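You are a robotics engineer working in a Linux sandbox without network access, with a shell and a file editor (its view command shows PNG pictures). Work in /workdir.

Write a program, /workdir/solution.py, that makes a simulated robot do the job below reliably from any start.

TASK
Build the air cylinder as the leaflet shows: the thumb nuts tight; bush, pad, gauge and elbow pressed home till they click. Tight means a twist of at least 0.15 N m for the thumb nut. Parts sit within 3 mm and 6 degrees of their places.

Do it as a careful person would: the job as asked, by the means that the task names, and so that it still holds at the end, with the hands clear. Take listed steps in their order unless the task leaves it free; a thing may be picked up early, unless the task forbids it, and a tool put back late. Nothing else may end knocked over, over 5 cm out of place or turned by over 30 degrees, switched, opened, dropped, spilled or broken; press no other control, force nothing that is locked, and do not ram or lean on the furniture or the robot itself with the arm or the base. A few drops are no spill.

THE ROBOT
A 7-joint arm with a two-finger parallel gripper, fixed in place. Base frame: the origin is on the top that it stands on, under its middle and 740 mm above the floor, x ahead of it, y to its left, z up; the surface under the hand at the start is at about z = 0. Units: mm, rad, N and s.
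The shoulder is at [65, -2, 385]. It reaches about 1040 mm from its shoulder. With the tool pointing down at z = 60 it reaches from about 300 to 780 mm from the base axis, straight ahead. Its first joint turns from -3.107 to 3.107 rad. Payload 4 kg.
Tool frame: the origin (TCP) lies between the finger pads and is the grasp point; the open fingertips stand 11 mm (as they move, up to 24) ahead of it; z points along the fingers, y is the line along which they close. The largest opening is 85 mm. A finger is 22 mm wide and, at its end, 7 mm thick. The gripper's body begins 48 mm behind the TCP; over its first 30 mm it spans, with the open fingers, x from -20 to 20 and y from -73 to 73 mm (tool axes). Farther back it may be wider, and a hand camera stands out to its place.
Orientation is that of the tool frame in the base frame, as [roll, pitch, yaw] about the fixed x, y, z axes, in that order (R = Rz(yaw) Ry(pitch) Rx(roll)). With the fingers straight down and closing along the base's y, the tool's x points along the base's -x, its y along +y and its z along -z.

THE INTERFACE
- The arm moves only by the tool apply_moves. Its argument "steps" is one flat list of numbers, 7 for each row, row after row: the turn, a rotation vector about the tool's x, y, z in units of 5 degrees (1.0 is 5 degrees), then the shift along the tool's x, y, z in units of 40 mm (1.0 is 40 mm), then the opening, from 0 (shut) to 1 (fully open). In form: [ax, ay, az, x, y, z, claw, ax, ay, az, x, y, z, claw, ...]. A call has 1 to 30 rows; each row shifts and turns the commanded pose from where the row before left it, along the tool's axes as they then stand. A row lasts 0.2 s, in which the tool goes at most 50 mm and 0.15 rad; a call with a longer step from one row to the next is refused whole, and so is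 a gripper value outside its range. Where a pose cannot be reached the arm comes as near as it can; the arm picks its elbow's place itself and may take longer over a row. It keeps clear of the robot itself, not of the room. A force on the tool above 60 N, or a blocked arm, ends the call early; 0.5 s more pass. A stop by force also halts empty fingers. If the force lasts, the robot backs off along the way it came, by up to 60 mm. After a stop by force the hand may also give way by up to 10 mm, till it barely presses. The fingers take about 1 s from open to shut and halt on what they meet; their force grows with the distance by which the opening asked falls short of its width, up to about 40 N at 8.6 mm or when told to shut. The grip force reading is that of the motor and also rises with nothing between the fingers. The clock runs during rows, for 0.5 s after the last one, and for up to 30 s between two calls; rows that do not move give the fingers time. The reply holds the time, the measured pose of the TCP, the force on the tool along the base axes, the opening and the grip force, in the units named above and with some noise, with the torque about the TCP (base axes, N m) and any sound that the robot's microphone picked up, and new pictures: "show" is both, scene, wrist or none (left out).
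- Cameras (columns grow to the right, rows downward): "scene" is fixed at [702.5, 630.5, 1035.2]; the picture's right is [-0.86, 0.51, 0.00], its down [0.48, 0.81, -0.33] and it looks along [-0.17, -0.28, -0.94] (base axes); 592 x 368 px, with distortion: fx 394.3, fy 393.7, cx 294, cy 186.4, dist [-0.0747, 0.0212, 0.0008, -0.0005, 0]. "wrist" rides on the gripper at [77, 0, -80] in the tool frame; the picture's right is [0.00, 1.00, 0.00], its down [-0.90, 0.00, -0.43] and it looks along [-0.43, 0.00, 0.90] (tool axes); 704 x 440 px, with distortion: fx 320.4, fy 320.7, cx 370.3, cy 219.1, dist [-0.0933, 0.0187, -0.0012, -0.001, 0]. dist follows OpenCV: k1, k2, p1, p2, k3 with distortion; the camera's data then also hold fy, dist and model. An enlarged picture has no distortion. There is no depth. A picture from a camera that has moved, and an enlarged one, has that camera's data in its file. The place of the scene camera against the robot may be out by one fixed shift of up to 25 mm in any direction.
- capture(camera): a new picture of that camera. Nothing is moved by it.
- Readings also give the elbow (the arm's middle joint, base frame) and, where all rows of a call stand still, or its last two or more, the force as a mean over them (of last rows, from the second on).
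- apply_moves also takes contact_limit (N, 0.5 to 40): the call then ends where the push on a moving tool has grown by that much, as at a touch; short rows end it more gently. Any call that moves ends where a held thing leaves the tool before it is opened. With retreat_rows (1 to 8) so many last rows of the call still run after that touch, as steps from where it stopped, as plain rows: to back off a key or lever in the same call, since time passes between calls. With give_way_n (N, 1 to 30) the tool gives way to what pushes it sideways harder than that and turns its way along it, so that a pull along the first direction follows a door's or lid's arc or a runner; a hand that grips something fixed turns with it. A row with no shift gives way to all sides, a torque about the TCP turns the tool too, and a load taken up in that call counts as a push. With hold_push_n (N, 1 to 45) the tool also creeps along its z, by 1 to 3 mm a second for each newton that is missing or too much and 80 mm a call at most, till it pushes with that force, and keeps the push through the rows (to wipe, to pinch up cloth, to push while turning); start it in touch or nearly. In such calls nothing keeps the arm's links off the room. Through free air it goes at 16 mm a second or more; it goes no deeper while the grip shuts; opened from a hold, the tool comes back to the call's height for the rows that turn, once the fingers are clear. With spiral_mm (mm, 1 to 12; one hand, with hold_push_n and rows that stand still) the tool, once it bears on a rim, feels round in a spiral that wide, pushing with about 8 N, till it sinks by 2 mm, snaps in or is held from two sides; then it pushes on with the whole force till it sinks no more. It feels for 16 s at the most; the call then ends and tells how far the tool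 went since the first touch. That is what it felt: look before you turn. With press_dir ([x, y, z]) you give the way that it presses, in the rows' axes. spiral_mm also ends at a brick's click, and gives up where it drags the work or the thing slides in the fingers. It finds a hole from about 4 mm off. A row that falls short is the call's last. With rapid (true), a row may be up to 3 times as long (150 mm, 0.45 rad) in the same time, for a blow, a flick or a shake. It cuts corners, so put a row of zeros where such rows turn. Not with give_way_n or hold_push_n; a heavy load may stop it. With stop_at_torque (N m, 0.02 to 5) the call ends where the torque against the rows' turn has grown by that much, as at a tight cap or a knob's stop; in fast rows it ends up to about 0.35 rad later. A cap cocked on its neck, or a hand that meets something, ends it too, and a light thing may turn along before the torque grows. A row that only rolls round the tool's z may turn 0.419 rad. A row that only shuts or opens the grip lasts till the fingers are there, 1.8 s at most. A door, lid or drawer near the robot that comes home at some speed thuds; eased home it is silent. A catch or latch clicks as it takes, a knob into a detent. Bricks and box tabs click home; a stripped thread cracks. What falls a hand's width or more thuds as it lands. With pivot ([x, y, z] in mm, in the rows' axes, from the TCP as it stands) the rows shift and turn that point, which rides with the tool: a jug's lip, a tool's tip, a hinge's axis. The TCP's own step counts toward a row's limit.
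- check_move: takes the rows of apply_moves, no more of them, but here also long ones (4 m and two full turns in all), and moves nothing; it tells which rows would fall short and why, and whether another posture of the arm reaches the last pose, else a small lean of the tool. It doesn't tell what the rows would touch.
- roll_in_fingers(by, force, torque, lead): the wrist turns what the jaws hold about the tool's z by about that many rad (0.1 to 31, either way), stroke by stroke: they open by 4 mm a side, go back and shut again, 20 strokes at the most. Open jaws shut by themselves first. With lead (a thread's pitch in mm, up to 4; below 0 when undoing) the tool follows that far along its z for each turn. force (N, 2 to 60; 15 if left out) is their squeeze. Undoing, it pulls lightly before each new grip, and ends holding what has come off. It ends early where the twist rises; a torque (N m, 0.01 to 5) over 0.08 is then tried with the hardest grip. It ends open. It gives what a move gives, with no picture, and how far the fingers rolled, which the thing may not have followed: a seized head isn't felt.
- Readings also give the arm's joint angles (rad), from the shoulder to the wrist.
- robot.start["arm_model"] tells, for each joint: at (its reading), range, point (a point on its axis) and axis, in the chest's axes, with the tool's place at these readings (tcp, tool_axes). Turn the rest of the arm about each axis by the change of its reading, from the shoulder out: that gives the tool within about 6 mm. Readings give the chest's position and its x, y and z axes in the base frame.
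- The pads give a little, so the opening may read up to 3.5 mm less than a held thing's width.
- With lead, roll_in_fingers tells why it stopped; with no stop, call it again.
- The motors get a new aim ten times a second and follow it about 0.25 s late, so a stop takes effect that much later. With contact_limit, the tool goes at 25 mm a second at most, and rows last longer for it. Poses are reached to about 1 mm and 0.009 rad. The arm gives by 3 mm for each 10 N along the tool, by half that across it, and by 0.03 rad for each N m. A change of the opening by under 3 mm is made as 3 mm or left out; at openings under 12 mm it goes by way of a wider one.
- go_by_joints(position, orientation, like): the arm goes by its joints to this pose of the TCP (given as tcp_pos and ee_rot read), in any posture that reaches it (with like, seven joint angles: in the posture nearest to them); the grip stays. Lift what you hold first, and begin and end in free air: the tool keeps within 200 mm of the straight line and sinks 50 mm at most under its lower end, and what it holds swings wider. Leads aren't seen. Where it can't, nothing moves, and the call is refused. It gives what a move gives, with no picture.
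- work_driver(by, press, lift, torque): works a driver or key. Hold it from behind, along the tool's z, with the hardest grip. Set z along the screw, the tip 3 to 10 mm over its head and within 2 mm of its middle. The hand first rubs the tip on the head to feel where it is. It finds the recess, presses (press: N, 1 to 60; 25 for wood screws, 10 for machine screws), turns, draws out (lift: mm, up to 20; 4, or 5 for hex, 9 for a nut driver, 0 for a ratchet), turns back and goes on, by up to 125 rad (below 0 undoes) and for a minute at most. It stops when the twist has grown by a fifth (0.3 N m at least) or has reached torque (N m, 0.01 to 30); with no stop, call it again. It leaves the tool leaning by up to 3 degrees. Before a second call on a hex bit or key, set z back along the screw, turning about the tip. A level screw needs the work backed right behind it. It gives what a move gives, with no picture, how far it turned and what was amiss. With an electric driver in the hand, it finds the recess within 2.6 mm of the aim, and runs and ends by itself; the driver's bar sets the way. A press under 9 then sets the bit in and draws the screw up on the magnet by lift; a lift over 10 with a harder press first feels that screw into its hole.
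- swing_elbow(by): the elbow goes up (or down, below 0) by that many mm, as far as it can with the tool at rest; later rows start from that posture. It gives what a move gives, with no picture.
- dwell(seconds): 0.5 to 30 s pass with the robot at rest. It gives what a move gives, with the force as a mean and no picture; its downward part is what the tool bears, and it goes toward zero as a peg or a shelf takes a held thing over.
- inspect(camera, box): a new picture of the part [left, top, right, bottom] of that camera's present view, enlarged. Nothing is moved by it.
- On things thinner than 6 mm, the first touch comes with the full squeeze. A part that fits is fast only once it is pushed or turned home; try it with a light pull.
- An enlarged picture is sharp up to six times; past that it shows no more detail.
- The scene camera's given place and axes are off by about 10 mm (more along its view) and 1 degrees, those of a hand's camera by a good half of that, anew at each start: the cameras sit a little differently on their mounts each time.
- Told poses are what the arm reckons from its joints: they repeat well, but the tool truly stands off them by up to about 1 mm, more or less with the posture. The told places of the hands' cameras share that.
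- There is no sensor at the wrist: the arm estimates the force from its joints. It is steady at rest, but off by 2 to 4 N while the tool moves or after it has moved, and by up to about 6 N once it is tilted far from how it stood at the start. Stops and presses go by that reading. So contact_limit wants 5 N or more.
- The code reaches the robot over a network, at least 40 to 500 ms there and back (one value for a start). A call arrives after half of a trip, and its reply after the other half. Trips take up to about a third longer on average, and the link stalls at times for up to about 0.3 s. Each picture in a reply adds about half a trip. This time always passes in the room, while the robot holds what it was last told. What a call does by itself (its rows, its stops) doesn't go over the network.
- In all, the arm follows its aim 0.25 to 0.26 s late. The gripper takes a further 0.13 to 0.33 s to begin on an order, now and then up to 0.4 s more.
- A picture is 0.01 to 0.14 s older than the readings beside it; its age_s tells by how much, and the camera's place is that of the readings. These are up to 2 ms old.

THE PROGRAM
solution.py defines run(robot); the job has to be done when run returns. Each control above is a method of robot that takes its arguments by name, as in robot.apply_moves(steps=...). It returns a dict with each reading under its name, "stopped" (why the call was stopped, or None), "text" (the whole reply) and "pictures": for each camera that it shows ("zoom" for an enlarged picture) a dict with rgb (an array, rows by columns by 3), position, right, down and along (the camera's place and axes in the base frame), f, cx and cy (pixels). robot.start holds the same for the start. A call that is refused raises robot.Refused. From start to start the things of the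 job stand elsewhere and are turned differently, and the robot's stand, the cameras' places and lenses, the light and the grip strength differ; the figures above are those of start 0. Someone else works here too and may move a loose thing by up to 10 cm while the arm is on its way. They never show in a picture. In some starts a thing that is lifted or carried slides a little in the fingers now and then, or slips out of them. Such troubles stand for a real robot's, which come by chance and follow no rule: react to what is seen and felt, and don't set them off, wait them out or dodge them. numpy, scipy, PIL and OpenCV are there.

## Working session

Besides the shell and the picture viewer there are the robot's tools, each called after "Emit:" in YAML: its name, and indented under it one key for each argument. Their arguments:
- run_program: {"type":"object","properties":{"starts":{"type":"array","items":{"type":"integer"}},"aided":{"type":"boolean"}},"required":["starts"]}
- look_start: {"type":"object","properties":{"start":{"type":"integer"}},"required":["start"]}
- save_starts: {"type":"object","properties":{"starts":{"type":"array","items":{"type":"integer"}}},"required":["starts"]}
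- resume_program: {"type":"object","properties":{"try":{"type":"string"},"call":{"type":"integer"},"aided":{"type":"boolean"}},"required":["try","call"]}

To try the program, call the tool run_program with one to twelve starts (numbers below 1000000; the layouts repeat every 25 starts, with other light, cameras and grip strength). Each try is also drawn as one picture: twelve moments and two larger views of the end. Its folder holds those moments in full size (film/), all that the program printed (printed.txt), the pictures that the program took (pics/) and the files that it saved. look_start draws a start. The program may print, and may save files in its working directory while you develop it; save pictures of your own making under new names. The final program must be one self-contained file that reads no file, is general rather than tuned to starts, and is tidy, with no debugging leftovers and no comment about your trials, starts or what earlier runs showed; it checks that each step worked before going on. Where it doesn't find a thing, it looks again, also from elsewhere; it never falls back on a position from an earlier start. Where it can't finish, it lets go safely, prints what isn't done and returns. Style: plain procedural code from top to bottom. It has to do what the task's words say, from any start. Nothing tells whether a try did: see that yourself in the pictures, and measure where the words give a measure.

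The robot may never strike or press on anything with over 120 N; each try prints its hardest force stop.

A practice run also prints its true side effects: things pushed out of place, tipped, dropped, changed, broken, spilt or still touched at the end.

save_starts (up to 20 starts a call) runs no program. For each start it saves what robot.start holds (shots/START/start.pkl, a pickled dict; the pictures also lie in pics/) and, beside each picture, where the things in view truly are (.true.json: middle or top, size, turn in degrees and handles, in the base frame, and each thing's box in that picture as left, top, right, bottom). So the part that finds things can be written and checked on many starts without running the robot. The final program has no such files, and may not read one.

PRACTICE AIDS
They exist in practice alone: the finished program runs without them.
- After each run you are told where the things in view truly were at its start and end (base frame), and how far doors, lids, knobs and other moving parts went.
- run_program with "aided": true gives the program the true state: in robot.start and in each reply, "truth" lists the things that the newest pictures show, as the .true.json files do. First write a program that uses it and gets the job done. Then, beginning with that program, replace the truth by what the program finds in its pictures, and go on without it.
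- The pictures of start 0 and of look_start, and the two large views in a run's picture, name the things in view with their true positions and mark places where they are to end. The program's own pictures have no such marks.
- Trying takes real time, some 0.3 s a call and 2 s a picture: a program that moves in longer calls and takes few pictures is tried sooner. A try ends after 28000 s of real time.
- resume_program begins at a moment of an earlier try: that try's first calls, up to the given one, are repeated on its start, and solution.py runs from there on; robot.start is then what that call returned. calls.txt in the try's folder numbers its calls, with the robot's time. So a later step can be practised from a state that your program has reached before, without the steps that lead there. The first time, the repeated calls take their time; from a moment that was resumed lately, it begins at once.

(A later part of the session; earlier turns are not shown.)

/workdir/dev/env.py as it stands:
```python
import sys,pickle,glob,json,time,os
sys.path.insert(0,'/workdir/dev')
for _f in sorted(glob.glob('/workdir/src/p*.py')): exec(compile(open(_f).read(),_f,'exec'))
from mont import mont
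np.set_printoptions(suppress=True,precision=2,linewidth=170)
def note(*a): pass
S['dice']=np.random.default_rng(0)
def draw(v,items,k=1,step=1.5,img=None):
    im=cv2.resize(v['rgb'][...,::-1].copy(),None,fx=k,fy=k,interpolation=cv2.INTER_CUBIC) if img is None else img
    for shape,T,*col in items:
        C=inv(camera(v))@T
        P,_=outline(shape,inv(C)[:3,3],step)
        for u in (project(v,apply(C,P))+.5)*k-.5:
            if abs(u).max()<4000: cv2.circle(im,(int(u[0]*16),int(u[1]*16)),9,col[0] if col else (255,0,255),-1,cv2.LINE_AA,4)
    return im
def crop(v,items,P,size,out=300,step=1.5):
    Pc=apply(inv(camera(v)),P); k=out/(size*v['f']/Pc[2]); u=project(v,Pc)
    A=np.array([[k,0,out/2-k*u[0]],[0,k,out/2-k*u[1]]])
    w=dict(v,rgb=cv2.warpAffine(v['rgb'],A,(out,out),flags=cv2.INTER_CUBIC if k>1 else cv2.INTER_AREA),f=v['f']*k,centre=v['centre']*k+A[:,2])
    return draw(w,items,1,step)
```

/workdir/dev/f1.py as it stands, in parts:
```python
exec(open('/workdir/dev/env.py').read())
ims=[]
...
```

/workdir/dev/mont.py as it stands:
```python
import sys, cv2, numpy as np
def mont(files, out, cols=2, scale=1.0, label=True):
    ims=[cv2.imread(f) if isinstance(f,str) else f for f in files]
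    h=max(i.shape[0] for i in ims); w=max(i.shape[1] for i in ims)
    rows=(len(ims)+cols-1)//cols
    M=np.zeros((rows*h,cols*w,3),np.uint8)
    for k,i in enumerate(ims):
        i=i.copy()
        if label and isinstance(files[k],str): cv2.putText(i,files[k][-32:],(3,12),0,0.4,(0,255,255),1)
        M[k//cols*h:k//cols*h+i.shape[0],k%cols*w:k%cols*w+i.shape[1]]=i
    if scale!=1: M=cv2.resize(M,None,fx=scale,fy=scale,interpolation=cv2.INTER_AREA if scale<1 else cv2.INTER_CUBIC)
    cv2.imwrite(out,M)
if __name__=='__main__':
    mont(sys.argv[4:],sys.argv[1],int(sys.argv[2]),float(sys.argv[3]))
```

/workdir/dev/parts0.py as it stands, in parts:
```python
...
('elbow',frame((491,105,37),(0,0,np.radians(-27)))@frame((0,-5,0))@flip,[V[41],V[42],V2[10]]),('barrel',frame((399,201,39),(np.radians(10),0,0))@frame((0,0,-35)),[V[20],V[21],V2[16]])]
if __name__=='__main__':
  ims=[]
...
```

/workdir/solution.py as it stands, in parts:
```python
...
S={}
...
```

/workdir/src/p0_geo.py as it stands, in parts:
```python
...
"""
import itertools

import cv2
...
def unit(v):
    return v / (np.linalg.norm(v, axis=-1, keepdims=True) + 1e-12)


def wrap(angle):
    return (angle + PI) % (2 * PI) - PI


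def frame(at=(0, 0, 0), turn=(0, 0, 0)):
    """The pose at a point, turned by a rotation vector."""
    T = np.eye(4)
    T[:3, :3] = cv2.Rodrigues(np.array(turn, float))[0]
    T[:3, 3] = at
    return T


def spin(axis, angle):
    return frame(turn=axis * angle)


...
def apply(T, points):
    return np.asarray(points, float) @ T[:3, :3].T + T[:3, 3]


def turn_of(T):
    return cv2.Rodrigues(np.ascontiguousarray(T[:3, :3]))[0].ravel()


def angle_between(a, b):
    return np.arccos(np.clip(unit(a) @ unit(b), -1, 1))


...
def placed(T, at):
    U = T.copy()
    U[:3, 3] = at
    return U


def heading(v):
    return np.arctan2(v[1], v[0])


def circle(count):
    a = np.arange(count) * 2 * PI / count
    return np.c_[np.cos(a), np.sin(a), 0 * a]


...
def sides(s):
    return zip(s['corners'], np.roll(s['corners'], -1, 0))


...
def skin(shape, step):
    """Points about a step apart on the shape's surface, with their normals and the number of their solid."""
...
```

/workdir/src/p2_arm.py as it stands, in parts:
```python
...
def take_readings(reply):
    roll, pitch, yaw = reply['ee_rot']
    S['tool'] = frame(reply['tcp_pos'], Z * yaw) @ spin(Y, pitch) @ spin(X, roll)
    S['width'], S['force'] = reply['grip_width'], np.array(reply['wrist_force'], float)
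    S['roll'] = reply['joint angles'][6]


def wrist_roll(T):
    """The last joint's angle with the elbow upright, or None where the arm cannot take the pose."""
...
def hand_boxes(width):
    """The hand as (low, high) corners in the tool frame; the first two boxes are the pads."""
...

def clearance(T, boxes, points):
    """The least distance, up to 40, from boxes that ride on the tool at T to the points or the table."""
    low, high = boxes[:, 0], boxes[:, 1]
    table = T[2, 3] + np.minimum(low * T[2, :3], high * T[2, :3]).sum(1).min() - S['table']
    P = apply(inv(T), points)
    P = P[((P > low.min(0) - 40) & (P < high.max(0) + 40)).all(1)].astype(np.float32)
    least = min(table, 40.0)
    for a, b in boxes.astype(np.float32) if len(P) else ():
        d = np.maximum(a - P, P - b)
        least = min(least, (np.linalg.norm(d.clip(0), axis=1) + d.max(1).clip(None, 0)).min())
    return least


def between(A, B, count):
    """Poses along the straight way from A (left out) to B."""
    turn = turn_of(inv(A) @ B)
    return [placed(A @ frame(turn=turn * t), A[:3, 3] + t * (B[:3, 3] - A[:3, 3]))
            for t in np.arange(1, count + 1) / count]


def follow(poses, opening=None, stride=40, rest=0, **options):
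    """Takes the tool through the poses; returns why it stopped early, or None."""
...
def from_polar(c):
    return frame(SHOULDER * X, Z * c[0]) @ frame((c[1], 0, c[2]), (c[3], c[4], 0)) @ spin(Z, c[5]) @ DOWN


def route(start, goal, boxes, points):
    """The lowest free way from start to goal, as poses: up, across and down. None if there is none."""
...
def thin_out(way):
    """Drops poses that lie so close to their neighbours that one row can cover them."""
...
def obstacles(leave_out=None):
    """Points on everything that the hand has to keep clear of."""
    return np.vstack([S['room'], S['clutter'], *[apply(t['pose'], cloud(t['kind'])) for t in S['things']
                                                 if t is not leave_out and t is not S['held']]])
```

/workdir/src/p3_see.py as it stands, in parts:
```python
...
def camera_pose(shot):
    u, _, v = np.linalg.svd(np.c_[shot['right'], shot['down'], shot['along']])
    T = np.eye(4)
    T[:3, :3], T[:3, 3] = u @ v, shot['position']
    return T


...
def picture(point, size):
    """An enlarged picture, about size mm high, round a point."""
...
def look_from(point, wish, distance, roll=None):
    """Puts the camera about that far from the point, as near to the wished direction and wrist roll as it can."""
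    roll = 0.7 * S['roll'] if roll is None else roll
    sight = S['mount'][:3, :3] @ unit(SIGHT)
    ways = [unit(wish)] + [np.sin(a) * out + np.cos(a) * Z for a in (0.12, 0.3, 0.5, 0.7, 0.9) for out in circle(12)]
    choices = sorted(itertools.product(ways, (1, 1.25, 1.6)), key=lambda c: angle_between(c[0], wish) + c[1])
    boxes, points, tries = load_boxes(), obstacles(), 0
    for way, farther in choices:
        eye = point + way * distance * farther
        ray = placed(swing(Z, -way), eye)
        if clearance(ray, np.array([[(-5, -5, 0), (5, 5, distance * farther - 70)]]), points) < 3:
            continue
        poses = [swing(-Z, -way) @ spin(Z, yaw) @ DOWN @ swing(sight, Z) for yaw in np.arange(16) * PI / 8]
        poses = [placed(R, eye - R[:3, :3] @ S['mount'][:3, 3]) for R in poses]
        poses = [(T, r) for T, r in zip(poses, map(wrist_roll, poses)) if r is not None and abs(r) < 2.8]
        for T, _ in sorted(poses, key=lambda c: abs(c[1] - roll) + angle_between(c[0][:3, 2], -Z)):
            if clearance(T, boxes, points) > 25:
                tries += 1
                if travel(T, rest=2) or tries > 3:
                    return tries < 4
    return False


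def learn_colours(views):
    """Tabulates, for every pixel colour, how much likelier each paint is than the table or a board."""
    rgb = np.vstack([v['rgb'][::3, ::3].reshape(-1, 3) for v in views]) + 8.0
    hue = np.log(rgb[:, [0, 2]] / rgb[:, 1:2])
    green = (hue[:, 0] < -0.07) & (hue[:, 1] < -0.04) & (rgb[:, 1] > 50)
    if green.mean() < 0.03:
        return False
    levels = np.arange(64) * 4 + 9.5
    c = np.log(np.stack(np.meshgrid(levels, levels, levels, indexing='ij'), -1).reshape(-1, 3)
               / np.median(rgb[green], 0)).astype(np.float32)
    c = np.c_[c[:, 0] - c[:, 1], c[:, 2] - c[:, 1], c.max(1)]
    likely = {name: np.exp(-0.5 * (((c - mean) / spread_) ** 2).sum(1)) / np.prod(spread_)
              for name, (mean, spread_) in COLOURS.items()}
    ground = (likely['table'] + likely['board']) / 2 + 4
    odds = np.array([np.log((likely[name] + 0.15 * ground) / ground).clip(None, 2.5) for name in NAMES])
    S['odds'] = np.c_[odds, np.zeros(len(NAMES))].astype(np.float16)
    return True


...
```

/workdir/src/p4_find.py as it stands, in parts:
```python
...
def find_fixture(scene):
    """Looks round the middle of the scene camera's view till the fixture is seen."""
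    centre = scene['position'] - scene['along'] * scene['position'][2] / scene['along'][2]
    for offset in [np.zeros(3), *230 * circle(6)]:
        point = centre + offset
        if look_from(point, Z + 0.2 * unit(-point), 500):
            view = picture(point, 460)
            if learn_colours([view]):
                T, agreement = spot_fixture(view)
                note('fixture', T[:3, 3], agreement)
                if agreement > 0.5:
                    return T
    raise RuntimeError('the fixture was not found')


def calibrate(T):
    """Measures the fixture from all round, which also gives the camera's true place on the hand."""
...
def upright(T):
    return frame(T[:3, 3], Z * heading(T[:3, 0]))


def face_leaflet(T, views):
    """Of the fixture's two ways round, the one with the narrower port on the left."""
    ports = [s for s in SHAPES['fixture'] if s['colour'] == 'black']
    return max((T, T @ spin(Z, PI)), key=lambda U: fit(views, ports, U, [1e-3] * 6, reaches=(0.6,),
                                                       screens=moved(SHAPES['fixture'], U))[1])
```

View /workdir/dev/a.png

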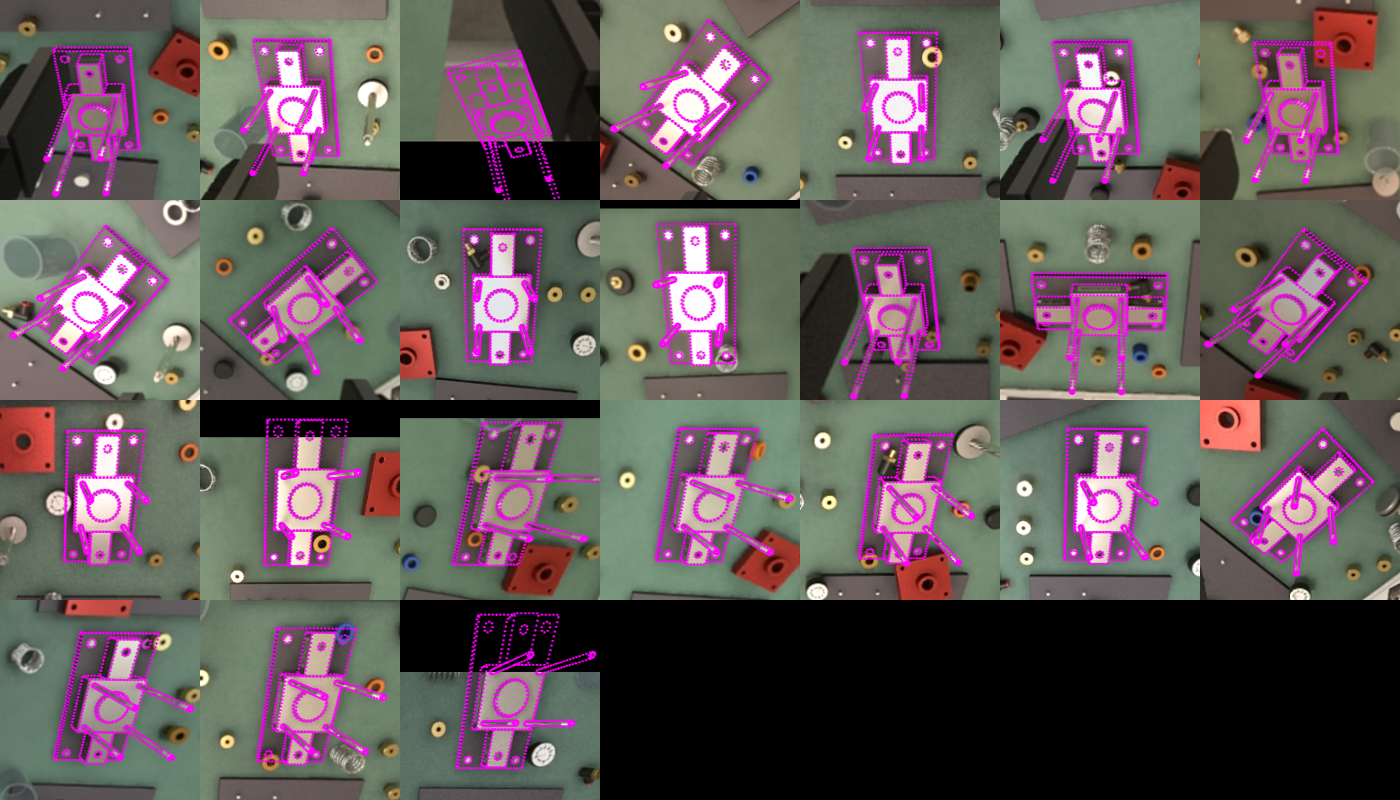

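```bash
cd /workdir; python3 - <<'E'
s=open('src/p3_see.py').read()
s=s.replace("green = (hue[:, 0] < -0.07) & (hue[:, 1] < -0.04) & (rgb[:, 1] > 50)","green = (hue.sum(1) < -0.19) & (hue[:, 0] < 0.04) & (hue[:, 1] > -0.45) & (rgb[:, 1] > 50)")
open('src/p3_see.py','w').write(s)
s=open('src/p4_find.py').read()
s=s.replace('''    for offset in [np.zeros(3), *230 * circle(6)]:
        point = centre + offset
        if look_from(point, Z + 0.2 * unit(-point), 500):
''','''    eye = centre + 500 * unit(Z - scene['along'])
    for offset in [np.zeros(3), *230 * circle(6)]:
        point = centre + offset
        if look_from(point, eye - point, np.linalg.norm(eye - point)):
''')
s+='''def furnish(*fixtures):
    """Notes the robot's stand, and the leaflet and the wall behind each given pose of the fixture."""
    back = np.vstack([skin(LEAFLET, 14)[0], [(x, 410, z) for x in range(-900, 900, 30) for z in range(0, 800, 30)]])
    S['room'] = np.vstack([skin(STAND, 12)[0], *[apply(T, back) for T in fixtures]])


# ---------------------------------------------------------------- finding the parts

def survey(skew=0.0):
    """Pictures of the whole work area, each patch of it from two sides."""
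    T, views = S['fixture'], []
    patches = [(x, y) for y, xs in ((-190, (-390, -130, 130, 390)), (110, (390, 130, -130, -390))) for x in xs]
    for (x, y), side in itertools.product(patches, (0, 1)):
        point = apply(T, (x, y, 0))
        wish = T[:3, :3] @ (Z + 0.4 * spin(Z, skew + (-0.5, -2.6)[side])[:3, 0])
        if np.linalg.norm(point) > 140 and look_from(point, wish, 470):
            views.append(picture(point, 340))
    return views


'''
open('src/p4_find.py','w').write(s)
E
cat > src/p9_run.py <<'E'
def prepare(robot):
    """Finds the fixture and measures the camera's place on the hand."""
    S.clear()
    lens = robot.start['pictures']['wrist']
    take_readings(robot.start)
    mount = inv(S['tool']) @ camera_pose(lens)
    S.update({'told mount': mount}, robot=robot, lens=lens, mount=mount, opening=WIDEST, held=None, things=[],
             clutter=np.zeros((0, 3)), table=280, dice=np.random.default_rng(0))
    furnish()
    follow([placed(S['tool'], [*S['tool'][:2, 3], max(370, S['tool'][2, 3])])])
    T = find_fixture(robot.start['pictures']['scene'])
    furnish(upright(T), upright(T) @ spin(Z, PI))
    S['table'] = 150
    T, views = calibrate(upright(T))
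    S['fixture'] = face_leaflet(T, views)
    furnish(S['fixture'])
    return views


def run(robot):
    cal = prepare(robot)
    views = survey()
    keep('survey', cal=cal, views=views)
    note('fix', S['fixture'][:3, 3], np.degrees(heading(S['fixture'][:3, 0])), 'mount', (inv(S['told mount']) @ S['mount'])[:3, 3], len(views))
E
cat > dev/hook.py <<'E'

# ---- development hook
import pickle as _pk, time as _tm, traceback as _tb
np.set_printoptions(suppress=True, precision=1, linewidth=200)
cv2.setNumThreads(1)
_D = dict(calls=0, truth={}, log=open('log.txt', 'w'), clock=0)
def _fmt(a):
    return ' '.join(f'{x:.2f}' if isinstance(x, (float, np.floating)) else str(x) for x in a)
def note(*a):
    print(f"[{_D['calls']} {_D['clock']:.0f}s]", _fmt(a), file=_D['log'], flush=True)
def _strip(x):
    if isinstance(x, dict): return {k: _strip(v) for k, v in x.items() if k != 'coarse'}
    if isinstance(x, list): return [_strip(v) for v in x]
    return x
def keep(name, **data):
    st = {k: v for k, v in S.items() if isinstance(k, str) and k not in ('robot', 'odds')}
    _pk.dump(dict(S=st, truth=_D['truth'], calls=_D['calls'], **_strip(data)), open(f"{name}.pkl", 'wb'))
_call = call
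def call(control, **kw):
    r = _call(control, **kw)
    _D['calls'] += 1; _D['clock'] = r.get('clock', _D['clock'])
    for t in r.get('truth') or []:
        key = t['name'] if t['name'] != 'thumb nut' else (t['name'], *[round(c / 6) for c in t['centre']])
        _D['truth'][key] = t
    if 'joint angles' in r:
        _D['q'] = r['joint angles']
        if r['stopped'] or control != 'apply_moves' or abs(r['joint angles'][2]) > 1.25:
            note('  <', control, r['stopped'], 'q', np.array(r['joint angles']), 'F', S['force'], '|', ' '.join(l for l in r['text'].split('\n') if l.split(':')[0] not in ('clock','tcp_pos','ee_rot','wrist_force','torque','grip_width','finger_force','joint angles','elbow','chest position','chest axes') and not l.startswith('truth'))[:300])
    _D['reply'] = r
    return r
_run = run
def run(robot):
    t = _tm.time()
    try:
        _run(robot)
    except Exception:
        note(_tb.format_exc()); print(_tb.format_exc()[-400:])
    note('end real', _tm.time() - t, 'cpu', _tm.process_time())
E
cat > build.py <<'E'
import glob,sys,re
src=''.join(open(f).read() for f in sorted(glob.glob('/workdir/src/p*.py')))
if len(sys.argv)>1 and sys.argv[1]=='final':
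    src=re.sub(r'(?m)^\s*(note|keep)\(.*\)\n','',src)
else:
    src=src.replace("import itertools\n","import itertools, os\nos.environ['OPENBLAS_NUM_THREADS']='1'\n",1)+open('/workdir/dev/hook.py').read()
    for f in sys.argv[1:]: src+=open(f).read()
compile(src,'solution.py','exec')
open('/workdir/solution.py','w').write(src); print(len(src.split('\n')),'lines')
E
python3 build.py
```

```text
854 lines
```

Emit:
run_program:
  starts: [0,3,7]
  aided: true

```text
start 0: the program ran to its end; ended at 1 s after 1 calls; force stops 0; side effects: none; picture: runs/015_start0/film.png
truly, at the start (base frame, mm): clear barrel middle [521.0, 133.0, 35.0], turned -90.0 degrees; piston middle [798.0, 55.0, 66.0], turned -43.0 degrees; stop tube middle [876.0, 296.0, 10.0], turned 59.0 degrees; bumper ring middle [557.0, 364.0, 5.0], turned 72.0 degrees; return spring middle [696.0, 105.0, 31.0], turned -17.0 degrees; front cap middle [450.0, 405.0, 17.0], turned -122.0 degrees; thumb nut middle [532.0, 498.0, 11.0], turned -58.0 degrees; thumb nut middle [584.0, 414.0, 11.0], turned 93.0 degrees; thumb nut middle [382.0, 203.0, 20.0], turned -153.0 degrees; thumb nut middle [447.0, 147.0, 11.0], turned -96.0 degrees; guide bush middle [454.0, 207.0, 13.0], turned 7.0 degrees; rod pad middle [272.0, 97.0, 10.0], turned 77.0 degrees; small gauge middle [243.0, 315.0, 26.0], turned -80.0 degrees; port elbow middle [367.0, 111.0, 9.0], turned -49.0 degrees; nut board middle [308.0, 263.0, 11.0], turned 180.0 degrees
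truly, at the end (base frame, mm): clear barrel middle [521.0, 133.0, 35.0], turned -90.0 degrees; piston middle [798.0, 55.0, 66.0], turned -43.0 degrees; stop tube middle [876.0, 296.0, 10.0], turned 59.0 degrees; bumper ring middle [557.0, 364.0, 5.0], turned 72.0 degrees; return spring middle [696.0, 105.0, 31.0], turned -17.0 degrees; front cap middle [450.0, 405.0, 17.0], turned -122.0 degrees; thumb nut middle [532.0, 498.0, 11.0], turned -58.0 degrees; thumb nut middle [584.0, 414.0, 11.0], turned 93.0 degrees; thumb nut middle [382.0, 203.0, 20.0], turned -153.0 degrees; thumb nut middle [447.0, 147.0, 11.0], turned -96.0 degrees; guide bush middle [454.0, 207.0, 13.0], turned 7.0 degrees; rod pad middle [272.0, 97.0, 10.0], turned 77.0 degrees; small gauge middle [243.0, 315.0, 26.0], turned -80.0 degrees; port elbow middle [367.0, 111.0, 9.0], turned -49.0 degrees; nut board middle [308.0, 263.0, 11.0], turned 180.0 degrees
k (most recent call last):
  File "solution.py", line 850, in run
    _run(robot)
    ~~~~^^^^^^^
  File "solution.py", line 812, in run
    cal = prepare(robot)
  File "solution.py", line 802, in prepare
    T = find_fixture(robot.start['pictures']['scene'])
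  File "solution.py", line 736, in find_fixture
    raise RuntimeError('the fixture was not found')
RuntimeError: the fixture was not found

start 3: the program ran to its end; ended at 1 s after 1 calls; force stops 0; side effects: none; picture: runs/015_start3/film.png
truly, at the start (base frame, mm): clear barrel middle [322.0, -164.0, 44.0], turned 158.0 degrees; piston middle [503.0, 21.0, 66.0], turned -49.0 degrees; stop tube middle [686.0, -106.0, 10.0], turned -84.0 degrees; bumper ring middle [462.0, 193.0, 5.0], turned 177.0 degrees; return spring middle [672.0, -173.0, 22.0], turned 20.0 degrees; front cap middle [631.0, -364.0, 28.0], turned -37.0 degrees; thumb nut middle [473.0, -182.0, 11.0], turned -59.0 degrees; thumb nut middle [445.0, -289.0, 11.0], turned 126.0 degrees; thumb nut middle [585.0, -435.0, 11.0], turned -103.0 degrees; thumb nut middle [688.0, -296.0, 20.0], turned -164.0 degrees; guide bush middle [465.0, 5.0, 13.0], turned 84.0 degrees; rod pad middle [591.0, -513.0, 10.0], turned 68.0 degrees; small gauge middle [857.0, -358.0, 17.0], turned 142.0 degrees; port elbow middle [841.0, -226.0, 19.0], turned 131.0 degrees; air cylinder leaflet middle [753.0, 81.0, 133.0], turned -46.0 degrees; piston board middle [327.0, -75.0, 14.0], turned -59.0 degrees
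truly, at the end (base frame, mm): clear barrel middle [322.0, -164.0, 44.0], turned 158.0 degrees; piston middle [503.0, 21.0, 66.0], turned -49.0 degrees; stop tube middle [686.0, -106.0, 10.0], turned -84.0 degrees; bumper ring middle [462.0, 193.0, 5.0], turned 177.0 degrees; return spring middle [672.0, -173.0, 22.0], turned 20.0 degrees; front cap middle [631.0, -364.0, 28.0], turned -37.0 degrees; thumb nut middle [473.0, -182.0, 11.0], turned -59.0 degrees; thumb nut middle [445.0, -289.0, 11.0], turned 126.0 degrees; thumb nut middle [585.0, -435.0, 11.0], turned -103.0 degrees; thumb nut middle [688.0, -296.0, 20.0], turned -164.0 degrees; guide bush middle [465.0, 5.0, 13.0], turned 84.0 degrees; rod pad middle [591.0, -513.0, 10.0], turned 68.0 degrees; small gauge middle [857.0, -358.0, 17.0], turned 142.0 degrees; port elbow middle [841.0, -226.0, 19.0], turned 131.0 degrees; air cylinder leaflet middle [753.0, 81.0, 133.0], turned -46.0 degrees; piston board middle [327.0, -75.0, 14.0], turned -59.0 degrees
k (most recent call last):
  File "solution.py", line 850, in run
    _run(robot)
    ~~~~^^^^^^^
  File "solution.py", line 812, in run
    cal = prepare(robot)
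  File "solution.py", line 802, in prepare
    T = find_fixture(robot.start['pictures']['scene'])
  File "solution.py", line 736, in find_fixture
    raise RuntimeError('the fixture was not found')
RuntimeError: the fixture was not found

start 7: the program ran to its end; ended at 1 s after 1 calls; force stops 0; side effects: none; picture: runs/015_start7/film.png
truly, at the start (base frame, mm): clear barrel middle [294.0, -180.0, 35.0], turned 52.0 degrees; stop tube middle [559.0, -38.0, 10.0], turned -143.0 degrees; bumper ring middle [357.0, -126.0, 5.0], turned 92.0 degrees; return spring middle [494.0, -230.0, 22.0], turned -143.0 degrees; front cap middle [376.0, -283.0, 17.0], turned 136.0 degrees; thumb nut middle [862.0, -174.0, 11.0], turned 15.0 degrees; thumb nut middle [421.0, -202.0, 11.0], turned -172.0 degrees; thumb nut middle [556.0, 55.0, 11.0], turned -12.0 degrees; thumb nut middle [628.0, -52.0, 11.0], turned -161.0 degrees; guide bush middle [482.0, 138.0, 13.0], turned -25.0 degrees; rod pad middle [765.0, -305.0, 10.0], turned -96.0 degrees; small gauge middle [698.0, -187.0, 26.0], turned -120.0 degrees; port elbow middle [545.0, -343.0, 9.0], turned 20.0 degrees; air cylinder leaflet middle [718.0, 107.0, 133.0], turned -46.0 degrees; piston board middle [313.0, 69.0, 14.0], turned -57.0 degrees; nut board middle [657.0, -251.0, 11.0], turned -45.0 degrees
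truly, at the end (base frame, mm): clear barrel middle [294.0, -180.0, 35.0], turned 52.0 degrees; stop tube middle [559.0, -38.0, 10.0], turned -143.0 degrees; bumper ring middle [357.0, -126.0, 5.0], turned 92.0 degrees; return spring middle [494.0, -230.0, 22.0], turned -143.0 degrees; front cap middle [376.0, -283.0, 17.0], turned 136.0 degrees; thumb nut middle [862.0, -174.0, 11.0], turned 15.0 degrees; thumb nut middle [421.0, -202.0, 11.0], turned -172.0 degrees; thumb nut middle [556.0, 55.0, 11.0], turned -12.0 degrees; thumb nut middle [628.0, -52.0, 11.0], turned -161.0 degrees; guide bush middle [482.0, 138.0, 13.0], turned -25.0 degrees; rod pad middle [765.0, -305.0, 10.0], turned -96.0 degrees; small gauge middle [698.0, -187.0, 26.0], turned -120.0 degrees; port elbow middle [545.0, -343.0, 9.0], turned 20.0 degrees; air cylinder leaflet middle [718.0, 107.0, 133.0], turned -46.0 degrees; piston board middle [313.0, 69.0, 14.0], turned -57.0 degrees
k (most recent call last):
  File "solution.py", line 850, in run
    _run(robot)
    ~~~~^^^^^^^
  File "solution.py", line 812, in run
    cal = prepare(robot)
  File "solution.py", line 802, in prepare
    T = find_fixture(robot.start['pictures']['scene'])
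  File "solution.py", line 736, in find_fixture
    raise RuntimeError('the fixture was not found')
RuntimeError: the fixture was not found
```

```bash
cd /workdir; python3 - <<'E'
s=open('src/p2_arm.py').read()
a=s.index('def clearance('); b=s.index('def between(')
s=s[:a]+'''def gap(T, boxes, points):
    """The least distance, up to 40, from boxes that ride on the pose T to the points."""
    P = apply(inv(T), points)
    P = P[((P > boxes[:, 0].min(0) - 40) & (P < boxes[:, 1].max(0) + 40)).all(1)].astype(np.float32)
    least = 40.0
    for low, high in boxes.astype(np.float32) if len(P) else ():
        d = np.maximum(low - P, P - high)
        least = min(least, (np.linalg.norm(d.clip(0), axis=1) + d.max(1).clip(None, 0)).min())
    return least


def clearance(T, boxes, points):
    """The same, with the table taken into account."""
    lowest = T[2, 3] + (boxes * T[2, :3]).min(1).sum(1).min()
    return min(lowest - S['table'], gap(T, boxes, points))


'''+s[b:]
open('src/p2_arm.py','w').write(s)
s=open('src/p3_see.py').read()
s=s.replace("if clearance(ray, np","if gap(ray, np")
open('src/p3_see.py','w').write(s)
E
cat > dev/mock1.py <<'E'
exec(open('/workdir/dev/env.py').read())
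from scipy.spatial.transform import Rotation as Rot
class Mock:
    def __init__(s,k):
        s.start=pickle.load(open(f'/workdir/shots/{k}/start.pkl','rb')); take_readings(s.start); s.T=S['tool'].copy(); s.roll=S['roll']; s.rows=0; s.n=0; s.w=85
    def apply_moves(s,steps,**kw):
        r=np.reshape(steps,(-1,7)); assert 0<len(r)<=30; s.n+=1
        for x in r:
            assert np.linalg.norm(x[:3])*np.radians(5)<=.15 and np.linalg.norm(x[3:6])*40<=50
            s.T=s.T@frame(x[3:6]*40,x[:3]*np.radians(5)); q=wrist_roll(s.T); s.rows+=1; s.w=x[6]*85
            if q is not None: s.roll+=wrap(q-s.roll)
        return dict(stopped=None,tcp_pos=s.T[:3,3].copy(),ee_rot=Rot.from_matrix(s.T[:3,:3]).as_euler('xyz'),grip_width=s.w,wrist_force=[0,0,0],**{'joint angles':[0]*6+[s.roll]})
if __name__=='__main__':
  for k,fx in ((0,frame((525,272,0),(0,0,PI))),(3,frame((556,-172,0),(0,0,-PI/4))),(13,frame((274,-470,0),(0,0,-PI/2))),(1,frame((370,277,0)))):
    m=Mock(k); t=time.time(); n=[]
    def picture(p,size):
        C=S['tool']@S['mount']; n.append((round(S['tool'][2,3]),round(np.degrees(angle_between(C[:3,3]-p,Z))),round(S['roll'],1))); return {}
    learn_colours=lambda v:True
    spot_fixture=lambda v:(fx,1)
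    climb=lambda k,p,*a:(p,0); fit=lambda v,s,T,*a,**k:(T,1); measure=lambda v,*a:dict(view=v); solve=lambda f,T,*a,**k:T
    prepare(m); survey(); print(k,m.n,m.rows,round(time.time()-t,1),len(n),[tuple(map(float,x)) for x in n].__repr__().replace('.0',''))
E
python3 dev/mock1.py; python3 build.py
```

```text
0 24 291 0.5 23 [(404, 10, 1.4), (257, 22, 1.3), (271, 22, 2), (277, 22, 0.1), (262, 22, -1.7), (237, 22, -2.1), (275, 22, -1.9), (342, 17, -0.3), (342, 17, -0.3), (341, 22, -0.4), (373, 7, 0.2), (357, 22, 0.1), (373, 17, -0.1), (363, 22, 0.1), (364, 22, 0.1), (321, 40, 0.1), (367, 22, 0), (349, 22, -0.3), (367, 22, -0.1), (341, 22, -0.1), (370, 17, -0), (334, 22, -0.2), (364, 7, -0.3)]
3 25 332 0.4 23 [(394, 8, 2.3), (271, 22, 1.2), (238, 22, 2.6), (267, 22, -0.2), (269, 22, -0.4), (237, 22, -2.1), (269, 22, -1.6), (363, 22, -1.3), (376, 7, 2.6), (337, 22, 1.9), (327, 22, 2.5), (363, 17, 0.6), (335, 22, 0.1), (365, 7, -0), (335, 22, -0.2), (331, 29, -0.5), (329, 22, -0.5), (368, 17, -0.3), (329, 22, -1.3), (367, 22, -0.9), (329, 22, -2.2), (366, 22, -1.7), (331, 22, -1.8)]
13 23 299 0.4 21 [(404, 5, -0.8), (242, 22, -1.8), (276, 22, -2.1), (260, 22, 0), (275, 22, -0.1), (254, 22, 2.7), (267, 22, 1.2), (360, 22, 0.7), (330, 22, 2.8), (371, 17, 0.1), (335, 22, 0.2), (365, 7, 0), (335, 22, -0.2), (349, 17, -0.2), (330, 22, -0.4), (365, 17, -0.2), (330, 22, -1.2), (367, 22, -0.9), (330, 22, -2.2), (367, 22, -1.7), (330, 22, -1.9)]
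1 23 335 0.3 21 [(393, 8, 1.1), (243, 22, 2.1), (276, 22, 1.9), (277, 22, -0.1), (275, 22, -2.5), (241, 22, -2), (275, 22, -2), (363, 22, -1.4), (370, 17, -2.5), (363, 22, -1.3), (350, 22, -1.9), (377, 7, -0.1), (335, 22, -0.3), (369, 7, -0), (327, 22, -0.2), (360, 22, 0), (337, 22, 1.6), (345, 22, 1), (352, 22, 1.1), (345, 22, 0.5), (360, 22, 0.3)]
858 lines
```

Emit:
run_program:
  starts: [0,3]
  aided: true

```text
start 0: the program ran to its end; ended at 111 s after 49 calls; force stops 0; side effects: none; picture: runs/016_start0/film.png
truly, at the start (base frame, mm): clear barrel middle [521.0, 133.0, 35.0], turned -90.0 degrees; piston middle [798.0, 55.0, 66.0], turned -43.0 degrees; stop tube middle [876.0, 296.0, 10.0], turned 59.0 degrees; bumper ring middle [557.0, 364.0, 5.0], turned 72.0 degrees; return spring middle [696.0, 105.0, 31.0], turned -17.0 degrees; front cap middle [450.0, 405.0, 17.0], turned -122.0 degrees; thumb nut middle [532.0, 498.0, 11.0], turned -58.0 degrees; thumb nut middle [584.0, 414.0, 11.0], turned 93.0 degrees; thumb nut middle [382.0, 203.0, 20.0], turned -153.0 degrees; thumb nut middle [447.0, 147.0, 11.0], turned -96.0 degrees; guide bush middle [454.0, 207.0, 13.0], turned 7.0 degrees; rod pad middle [272.0, 97.0, 10.0], turned 77.0 degrees; small gauge middle [243.0, 315.0, 26.0], turned -80.0 degrees; port elbow middle [367.0, 111.0, 9.0], turned -49.0 degrees; nut board middle [308.0, 263.0, 11.0], turned 180.0 degrees
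truly, at the end (base frame, mm): clear barrel middle [521.0, 133.0, 35.0], turned -90.0 degrees; piston middle [798.0, 55.0, 66.0], turned -43.0 degrees; stop tube middle [876.0, 296.0, 10.0], turned 59.0 degrees; bumper ring middle [557.0, 364.0, 5.0], turned 72.0 degrees; return spring middle [696.0, 105.0, 31.0], turned -17.0 degrees; front cap middle [450.0, 405.0, 17.0], turned -122.0 degrees; thumb nut middle [532.0, 498.0, 11.0], turned -58.0 degrees; thumb nut middle [584.0, 414.0, 11.0], turned 93.0 degrees; thumb nut middle [382.0, 203.0, 20.0], turned -153.0 degrees; thumb nut middle [447.0, 147.0, 11.0], turned -96.0 degrees; guide bush middle [454.0, 207.0, 13.0], turned 7.0 degrees; rod pad middle [272.0, 97.0, 10.0], turned 77.0 degrees; small gauge middle [243.0, 315.0, 26.0], turned -80.0 degrees; port elbow middle [367.0, 111.0, 9.0], turned -49.0 degrees; solenoid coil middle [959.0, 171.0, 22.0], turned 180.0 degrees; piston board middle [733.0, 222.0, 14.0], turned 172.0 degrees

start 3: the program ran to its end; ended at 81 s after 47 calls; force stops 0; side effects: none; picture: runs/016_start3/film.png
truly, at the start (base frame, mm): clear barrel middle [322.0, -164.0, 44.0], turned 158.0 degrees; piston middle [503.0, 21.0, 66.0], turned -49.0 degrees; stop tube middle [686.0, -106.0, 10.0], turned -84.0 degrees; bumper ring middle [462.0, 193.0, 5.0], turned 177.0 degrees; return spring middle [672.0, -173.0, 22.0], turned 20.0 degrees; front cap middle [631.0, -364.0, 28.0], turned -37.0 degrees; thumb nut middle [473.0, -182.0, 11.0], turned -59.0 degrees; thumb nut middle [445.0, -289.0, 11.0], turned 126.0 degrees; thumb nut middle [585.0, -435.0, 11.0], turned -103.0 degrees; thumb nut middle [688.0, -296.0, 20.0], turned -164.0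 degrees; guide bush middle [465.0, 5.0, 13.0], turned 84.0 degrees; rod pad middle [591.0, -513.0, 10.0], turned 68.0 degrees; small gauge middle [857.0, -358.0, 17.0], turned 142.0 degrees; port elbow middle [841.0, -226.0, 19.0], turned 131.0 degrees; air cylinder leaflet middle [753.0, 81.0, 133.0], turned -46.0 degrees; piston board middle [327.0, -75.0, 14.0], turned -59.0 degrees
truly, at the end (base frame, mm): clear barrel middle [322.0, -164.0, 44.0], turned 158.0 degrees; piston middle [503.0, 21.0, 66.0], turned -49.0 degrees; stop tube middle [686.0, -106.0, 10.0], turned -84.0 degrees; bumper ring middle [462.0, 193.0, 5.0], turned 177.0 degrees; return spring middle [672.0, -173.0, 22.0], turned 20.0 degrees; front cap middle [631.0, -364.0, 28.0], turned -37.0 degrees; thumb nut middle [473.0, -182.0, 11.0], turned -59.0 degrees; thumb nut middle [445.0, -289.0, 11.0], turned 126.0 degrees; thumb nut middle [585.0, -435.0, 11.0], turned -103.0 degrees; thumb nut middle [688.0, -296.0, 20.0], turned -164.0 degrees; guide bush middle [465.0, 5.0, 13.0], turned 84.0 degrees; rod pad middle [591.0, -513.0, 10.0], turned 68.0 degrees; small gauge middle [857.0, -358.0, 17.0], turned 142.0 degrees; port elbow middle [841.0, -226.0, 19.0], turned 131.0 degrees; solenoid coil middle [289.0, 160.0, 22.0], turned -45.0 degrees; solenoid coil middle [238.0, 211.0, 22.0], turned -45.0 degrees
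```

```bash
cd /workdir; tail -n 30 runs/016_start0/log.txt runs/016_start3/log.txt | cut -c1-220
```

```text
==> runs/016_start0/log.txt <==
[3 5s] fixture [525.6 270.3  -4.5] 0.72
[5 9s] view [524.2 272.1  -7.4] 0.78
[7 14s] view [531.5 270.6  -7.5] 0.75
[9 20s] view [526.  271.6  -7.6] 0.71
[11 25s] view [530.3 273.9  -1. ] 0.69
[13 29s] view [530.4 273.1  -0.2] 0.69
[15 34s] view [529.7 273.   -0.6] 0.70
[32 75s]   < apply_moves stopped in row 11: the arm was blocked (upper arm on something outside); the commanded pose is now the measured one q [ 1.2 -0.2 -0.2  2.2  0.1  1.2 -1.1] F [-0.8  0.8 -1.2] | mean force: [-2.94,
[33 79s]   < apply_moves stopped in row 13: the arm was blocked (upper arm on something outside); the commanded pose is now the measured one q [ 1.3 -0.2  0.3  2.2  0.   1.2  0.2] F [-1.3  0.9 -1.3] | joints allow a turn
[49 110s] fix [530.  273.1  -0.1] 179.94 mount [-1.5  0.5 -8.6] 16
[49 110s] end real 112.98 cpu 2.61

==> runs/016_start3/log.txt <==
[3 7s] fixture [ 569.6 -163.3    5.1] 0.74
[5 10s] view [ 569.1 -163.3   -1.8] 0.69
[7 13s] view [ 571.3 -166.5    3.5] 0.70
[9 16s] view [ 573.7 -170.1   -2.5] 0.67
[11 20s] view [ 564.2 -171.6   -0.8] 0.75
[13 23s] view [ 563.8 -172.5   -0.3] 0.71
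[15 28s] view [ 564.4 -171.8    0.8] 0.72
[47 81s] fix [ 564.3 -172.1   -0.2] -44.92 mount [1.5 5.8 1.5] 16
[47 81s] end real 94.81 cpu 2.47
```

```bash
cd /workdir; cat > dev/x_elbow.py <<'E'
def run(robot):
    lens = robot.start['pictures']['wrist']; take_readings(robot.start)
    S.update(robot=robot, opening=WIDEST, held=None, things=[], clutter=np.zeros((0, 3)), table=150); furnish()
    rng=np.random.default_rng(1); L=[]; q=robot.start['joint angles']
    for i in range(22):
        G=from_polar([rng.uniform(-.3,.6),rng.uniform(380,700),rng.uniform(200,380),rng.uniform(-.3,.3),rng.uniform(-.3,.3),rng.uniform(-3.2,3.2) if i%3 else 3.14])
        way=route(S['tool'],G,hand_boxes(85),obstacles())
        if way is None: continue
        T0=S['tool']; way=thin_out(way); c=_D['clock']; follow(way,stride=47,rest=1)
        L.append((q,T0,way,_D['q'],_D['reply']['elbow'])); q=_D['q']; note(len(way),_D['clock']-c,np.round(q,2).tolist())
        if i in(9,13,17):
            c=_D['clock']; r=call('swing_elbow',by=300); q=_D['q']; note('swing',_D['clock']-c,np.round(q,2).tolist())
    _pk.dump((L,robot.start['arm_model']),open('elbow.pkl','wb'))
E
python3 build.py dev/x_elbow.py
```

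```text
871 lines
```

Emit:
run_program:
  starts: [23]

```text
start 23: the program ran to its end; ended at 116 s after 29 calls; force stops 0; side effects: none; picture: runs/017_start23/film.png
truly, at the start (base frame, mm): clear barrel middle [347.0, 98.0, 35.0], turned 125.0 degrees; piston middle [368.0, 410.0, 66.0], turned -37.0 degrees; stop tube middle [378.0, 305.0, 18.0], turned -43.0 degrees; bumper ring middle [449.0, 378.0, 5.0], turned 13.0 degrees; return spring middle [555.0, 358.0, 22.0], turned 79.0 degrees; front cap middle [715.0, 226.0, 27.0], turned -124.0 degrees; thumb nut middle [542.0, 424.0, 11.0], turned -30.0 degrees; thumb nut middle [436.0, 124.0, 11.0], turned -81.0 degrees; thumb nut middle [619.0, 458.0, 11.0], turned -65.0 degrees; thumb nut middle [529.0, 169.0, 11.0], turned -27.0 degrees; guide bush middle [558.0, 236.0, 21.0], turned 10.0 degrees; rod pad middle [783.0, 50.0, 10.0], turned -32.0 degrees; small gauge middle [810.0, 324.0, 17.0], turned 67.0 degrees; port elbow middle [807.0, 219.0, 9.0], turned -114.0 degrees; piston board middle [248.0, 287.0, 14.0], turned 0.0 degrees
truly, at the end (base frame, mm): piston middle [368.0, 410.0, 66.0], turned -37.0 degrees; stop tube middle [378.0, 305.0, 18.0], turned -43.0 degrees; bumper ring middle [449.0, 378.0, 5.0], turned 13.0 degrees; return spring middle [555.0, 358.0, 22.0], turned 79.0 degrees; front cap middle [715.0, 226.0, 27.0], turned -124.0 degrees; thumb nut middle [542.0, 424.0, 11.0], turned -30.0 degrees; thumb nut middle [619.0, 458.0, 11.0], turned -65.0 degrees; thumb nut middle [529.0, 169.0, 11.0], turned -27.0 degrees; guide bush middle [558.0, 236.0, 21.0], turned 10.0 degrees; rod pad middle [783.0, 50.0, 10.0], turned -32.0 degrees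; small gauge middle [810.0, 324.0, 17.0], turned 67.0 degrees; port elbow middle [807.0, 219.0, 9.0], turned -114.0 degrees; nut board middle [692.0, 287.0, 11.0], turned 0.0 degrees
```

```bash
cd /workdir; cat runs/017_start23/log.txt | cut -c1-260
```

```text
[2 13s] 58 13.20 [0.22, 1.02, 0.52, 0.88, -0.75, 1.32, -2.72]
[4 24s] 44 10.40 [-0.13, 0.74, -0.37, 1.29, 0.3, 0.87, 1.43]
[6 33s] 38 9.20 [0.67, 0.5, 0.66, 1.5, -0.2, 1.2, -2.17]
[7 36s] 10 3.00 [0.47, 0.51, 0.74, 1.91, -0.69, 0.87, -2.43]
[8 38s] 7 2.30 [0.47, 1.08, 0.69, 0.82, -0.63, 1.36, -2.87]
[10 50s] 52 12.00 [-0.47, 0.63, -0.37, 1.2, 0.18, 1.2, 2.06]
[11 53s] 8 2.50 [0.21, 0.78, -0.13, 0.96, 0.27, 1.62, 1.01]
[12 58s] 21 5.20 [0.0, 0.31, -0.72, 1.83, 0.56, 0.95, 2.56]
[13 59s]   < swing_elbow None q [ 0.3  0.3 -0.4  1.8  0.4  0.9  2.7] F [ 1.6 -0.3 -0.6] | out of reach, approached as far as the arm can: row 1
[13 59s] swing 1.50 [0.26, 0.26, -0.38, 1.84, 0.42, 0.89, 2.69]
[14 62s] 6 2.20 [0.32, 0.83, -0.42, 0.83, 0.34, 1.4, 2.97]
[15 67s] 22 5.30 [0.42, 0.64, 0.14, 1.15, 0.05, 1.19, 0.84]
[16 71s] 16 4.10 [-0.04, 1.0, -0.17, 0.94, 0.04, 1.46, 2.09]
[17 72s]   < swing_elbow None q [-0.   1.  -0.2  0.9  0.   1.5  2.1] F [-0.3  0.2  0. ] | out of reach, approached as far as the arm can: row 1
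[17 72s] swing 1.10 [-0.04, 1.0, -0.17, 0.94, 0.04, 1.46, 2.09]
[18 74s] 7 2.30 [0.21, 0.73, -0.34, 1.4, 0.07, 0.87, 2.13]
[19 78s] 12 3.50 [-0.32, 0.88, -0.26, 1.1, 0.32, 1.09, 2.92]
[21 87s] 39 9.60 [1.09, 0.48, 0.76, 1.9, -0.03, 0.76, -0.56]
[22 90s] 9 2.70 [-0.03, 0.87, 0.56, 1.05, -0.52, 1.45, -0.1]
[23 91s]   < swing_elbow None q [-0.1  0.9  0.5  1.1 -0.5  1.4 -0.1] F [ 1.5  0.8 -0.8] | out of reach, approached as far as the arm can: row 1
[23 91s] swing 1.30 [-0.07, 0.85, 0.45, 1.05, -0.45, 1.43, -0.15]
[25 99s] 31 7.80 [0.93, 0.85, 1.0, 1.02, -0.59, 1.56, -2.8]
[26 102s] 12 3.30 [0.24, 0.96, 0.72, 1.05, -0.52, 1.03, -1.31]
[28 110s] 30 7.70 [0.43, 0.82, 0.0, 1.21, 0.09, 1.07, 0.98]
[29 116s] 22 5.30 [-0.27, 0.68, -0.6, 1.18, 0.25, 1.28, 2.99]
```

```bash
cd /workdir; cat > dev/e1.py <<'E'
exec(open('/workdir/dev/env.py').read())
from scipy.optimize import least_squares
L,m=pickle.load(open('runs/017_start23/elbow.pkl','rb'))
at=np.array(m['at']); pt=np.array(m['point'])+[0,0,384.8]; ax=unit(np.array(m['axis'])); T0=np.eye(4); T0[:3,:3]=np.array(m['tool_axes']).T; T0[:3,3]=np.array(m['tcp'])+[0,0,384.8]
def fk(q):
    T=np.eye(4); P=[];A=[]
    for p,a,d in zip(pt,ax,q-at):
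        P.append(apply(T,p)); A.append(T[:3,:3]@a); T=T@frame(p,a*d)@frame(-p)
    return T@T0,np.array(P),np.array(A)
def sim(q,way,w,gain=0,lim=0):
    q=np.array(q,float)
    for G in way:
        for it in range(3):
            T,P,A=fk(q); J=np.c_[np.cross(A,T[:3,3]-P),A].T
            e=np.r_[G[:3,3]-T[:3,3],turn_of(G@inv(T))]*(0.5 if it==0 else 1)
            Jp=(w[:,None]*J.T)@np.linalg.inv(J@(w[:,None]*J.T))
            q+=Jp@e
            if it==0 and gain is not 0:
                z=-gain*q; q+=z-Jp@(J@z)
    return q
for q0,Ts,way,q1,el in L:
    q=sim(q0,way,np.ones(7)); print(len(way),np.array(q1),q-q1,np.array(el)-fk(np.array(q1))[1][3])
E
python3 dev/e1.py 2>&1 | grep -v Warn
```

```text
  if it==0 and gain is not 0:
58 [ 0.22  1.02  0.52  0.88 -0.75  1.32 -2.72] [ 0.    0.    0.01 -0.   -0.01  0.01  0.  ] [-0.09 -0.03  0.52]
44 [-0.13  0.74 -0.37  1.29  0.3   0.87  1.43] [-0.01  0.   -0.01  0.    0.   -0.    0.  ] [-0.22 -0.02 -0.07]
38 [ 0.67  0.5   0.66  1.5  -0.2   1.2  -2.17] [ 0.01  0.    0.01  0.   -0.   -0.    0.  ] [ 0.49  0.24 -0.42]
10 [ 0.47  0.51  0.74  1.91 -0.69  0.87 -2.43] [-0.02 -0.01 -0.02 -0.    0.01 -0.01 -0.01] [-0.18  0.31 -0.3 ]
7 [ 0.47  1.08  0.69  0.82 -0.63  1.36 -2.87] [-0.    0.01  0.   -0.01 -0.01  0.01  0.  ] [-0.12 -0.59  0.02]
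52 [-0.47  0.63 -0.37  1.2   0.18  1.2   2.06] [-0.   -0.    0.    0.01 -0.   -0.    0.  ] [ 0.44 -0.28 -0.08]
8 [ 0.21  0.78 -0.13  0.96  0.27  1.62  1.01] [ 0.    0.    0.01 -0.01 -0.    0.01 -0.  ] [0.09 0.4  0.53]
21 [ 0.    0.31 -0.72  1.83  0.56  0.95  2.56] [ 0.   -0.    0.01  0.01 -0.   -0.01  0.01] [-0.42 -0.32  0.42]
6 [ 0.32  0.83 -0.42  0.83  0.34  1.41  2.97] [ 0.01  0.    0.02 -0.01 -0.01  0.01  0.  ] [-0.59  0.55  0.04]
22 [0.42 0.64 0.14 1.15 0.05 1.19 0.84] [-0.   -0.   -0.    0.    0.   -0.01  0.  ] [-0.18 -0.21  0.21]
16 [-0.04  1.   -0.17  0.94  0.04  1.46  2.09] [-0.    0.   -0.01 -0.    0.01  0.   -0.01] [-0.08 -0.09  0.23]
7 [ 0.21  0.73 -0.34  1.4   0.07  0.87  2.13] [ 0. -0.  0.  0. -0. -0. -0.] [-0.47 -0.27 -0.52]
12 [-0.32  0.89 -0.26  1.1   0.32  1.09  2.92] [-0.01  0.   -0.01 -0.    0.    0.    0.  ] [0.11 0.43 0.43]
39 [ 1.09  0.47  0.76  1.9  -0.03  0.76 -0.56] [ 0.    0.01  0.   -0.    0.    0.   -0.01] [ 0.3  -0.54  0.18]
9 [-0.03  0.87  0.56  1.05 -0.53  1.45 -0.1 ] [ 0.    0.    0.   -0.   -0.01  0.    0.  ] [-0.26 -0.03 -0.12]
31 [ 0.93  0.85  1.    1.02 -0.59  1.56 -2.8 ] [ 0.    0.01  0.02 -0.   -0.02  0.01  0.01] [ 0.12 -0.14 -0.62]
12 [ 0.24  0.96  0.72  1.05 -0.52  1.03 -1.31] [ 0.01  0.    0.01  0.   -0.01  0.    0.  ] [-0.08  0.18  0.09]
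30 [0.43 0.82 0.   1.21 0.09 1.07 0.98] [-0.01 -0.   -0.02 -0.    0.02  0.   -0.01] [-0.55  0.25  0.35]
22 [-0.27  0.68 -0.6   1.18  0.25  1.28  2.99] [ 0.   -0.01  0.02  0.01 -0.02 -0.01  0.01] [-0.16 -0.59  0.09]
```

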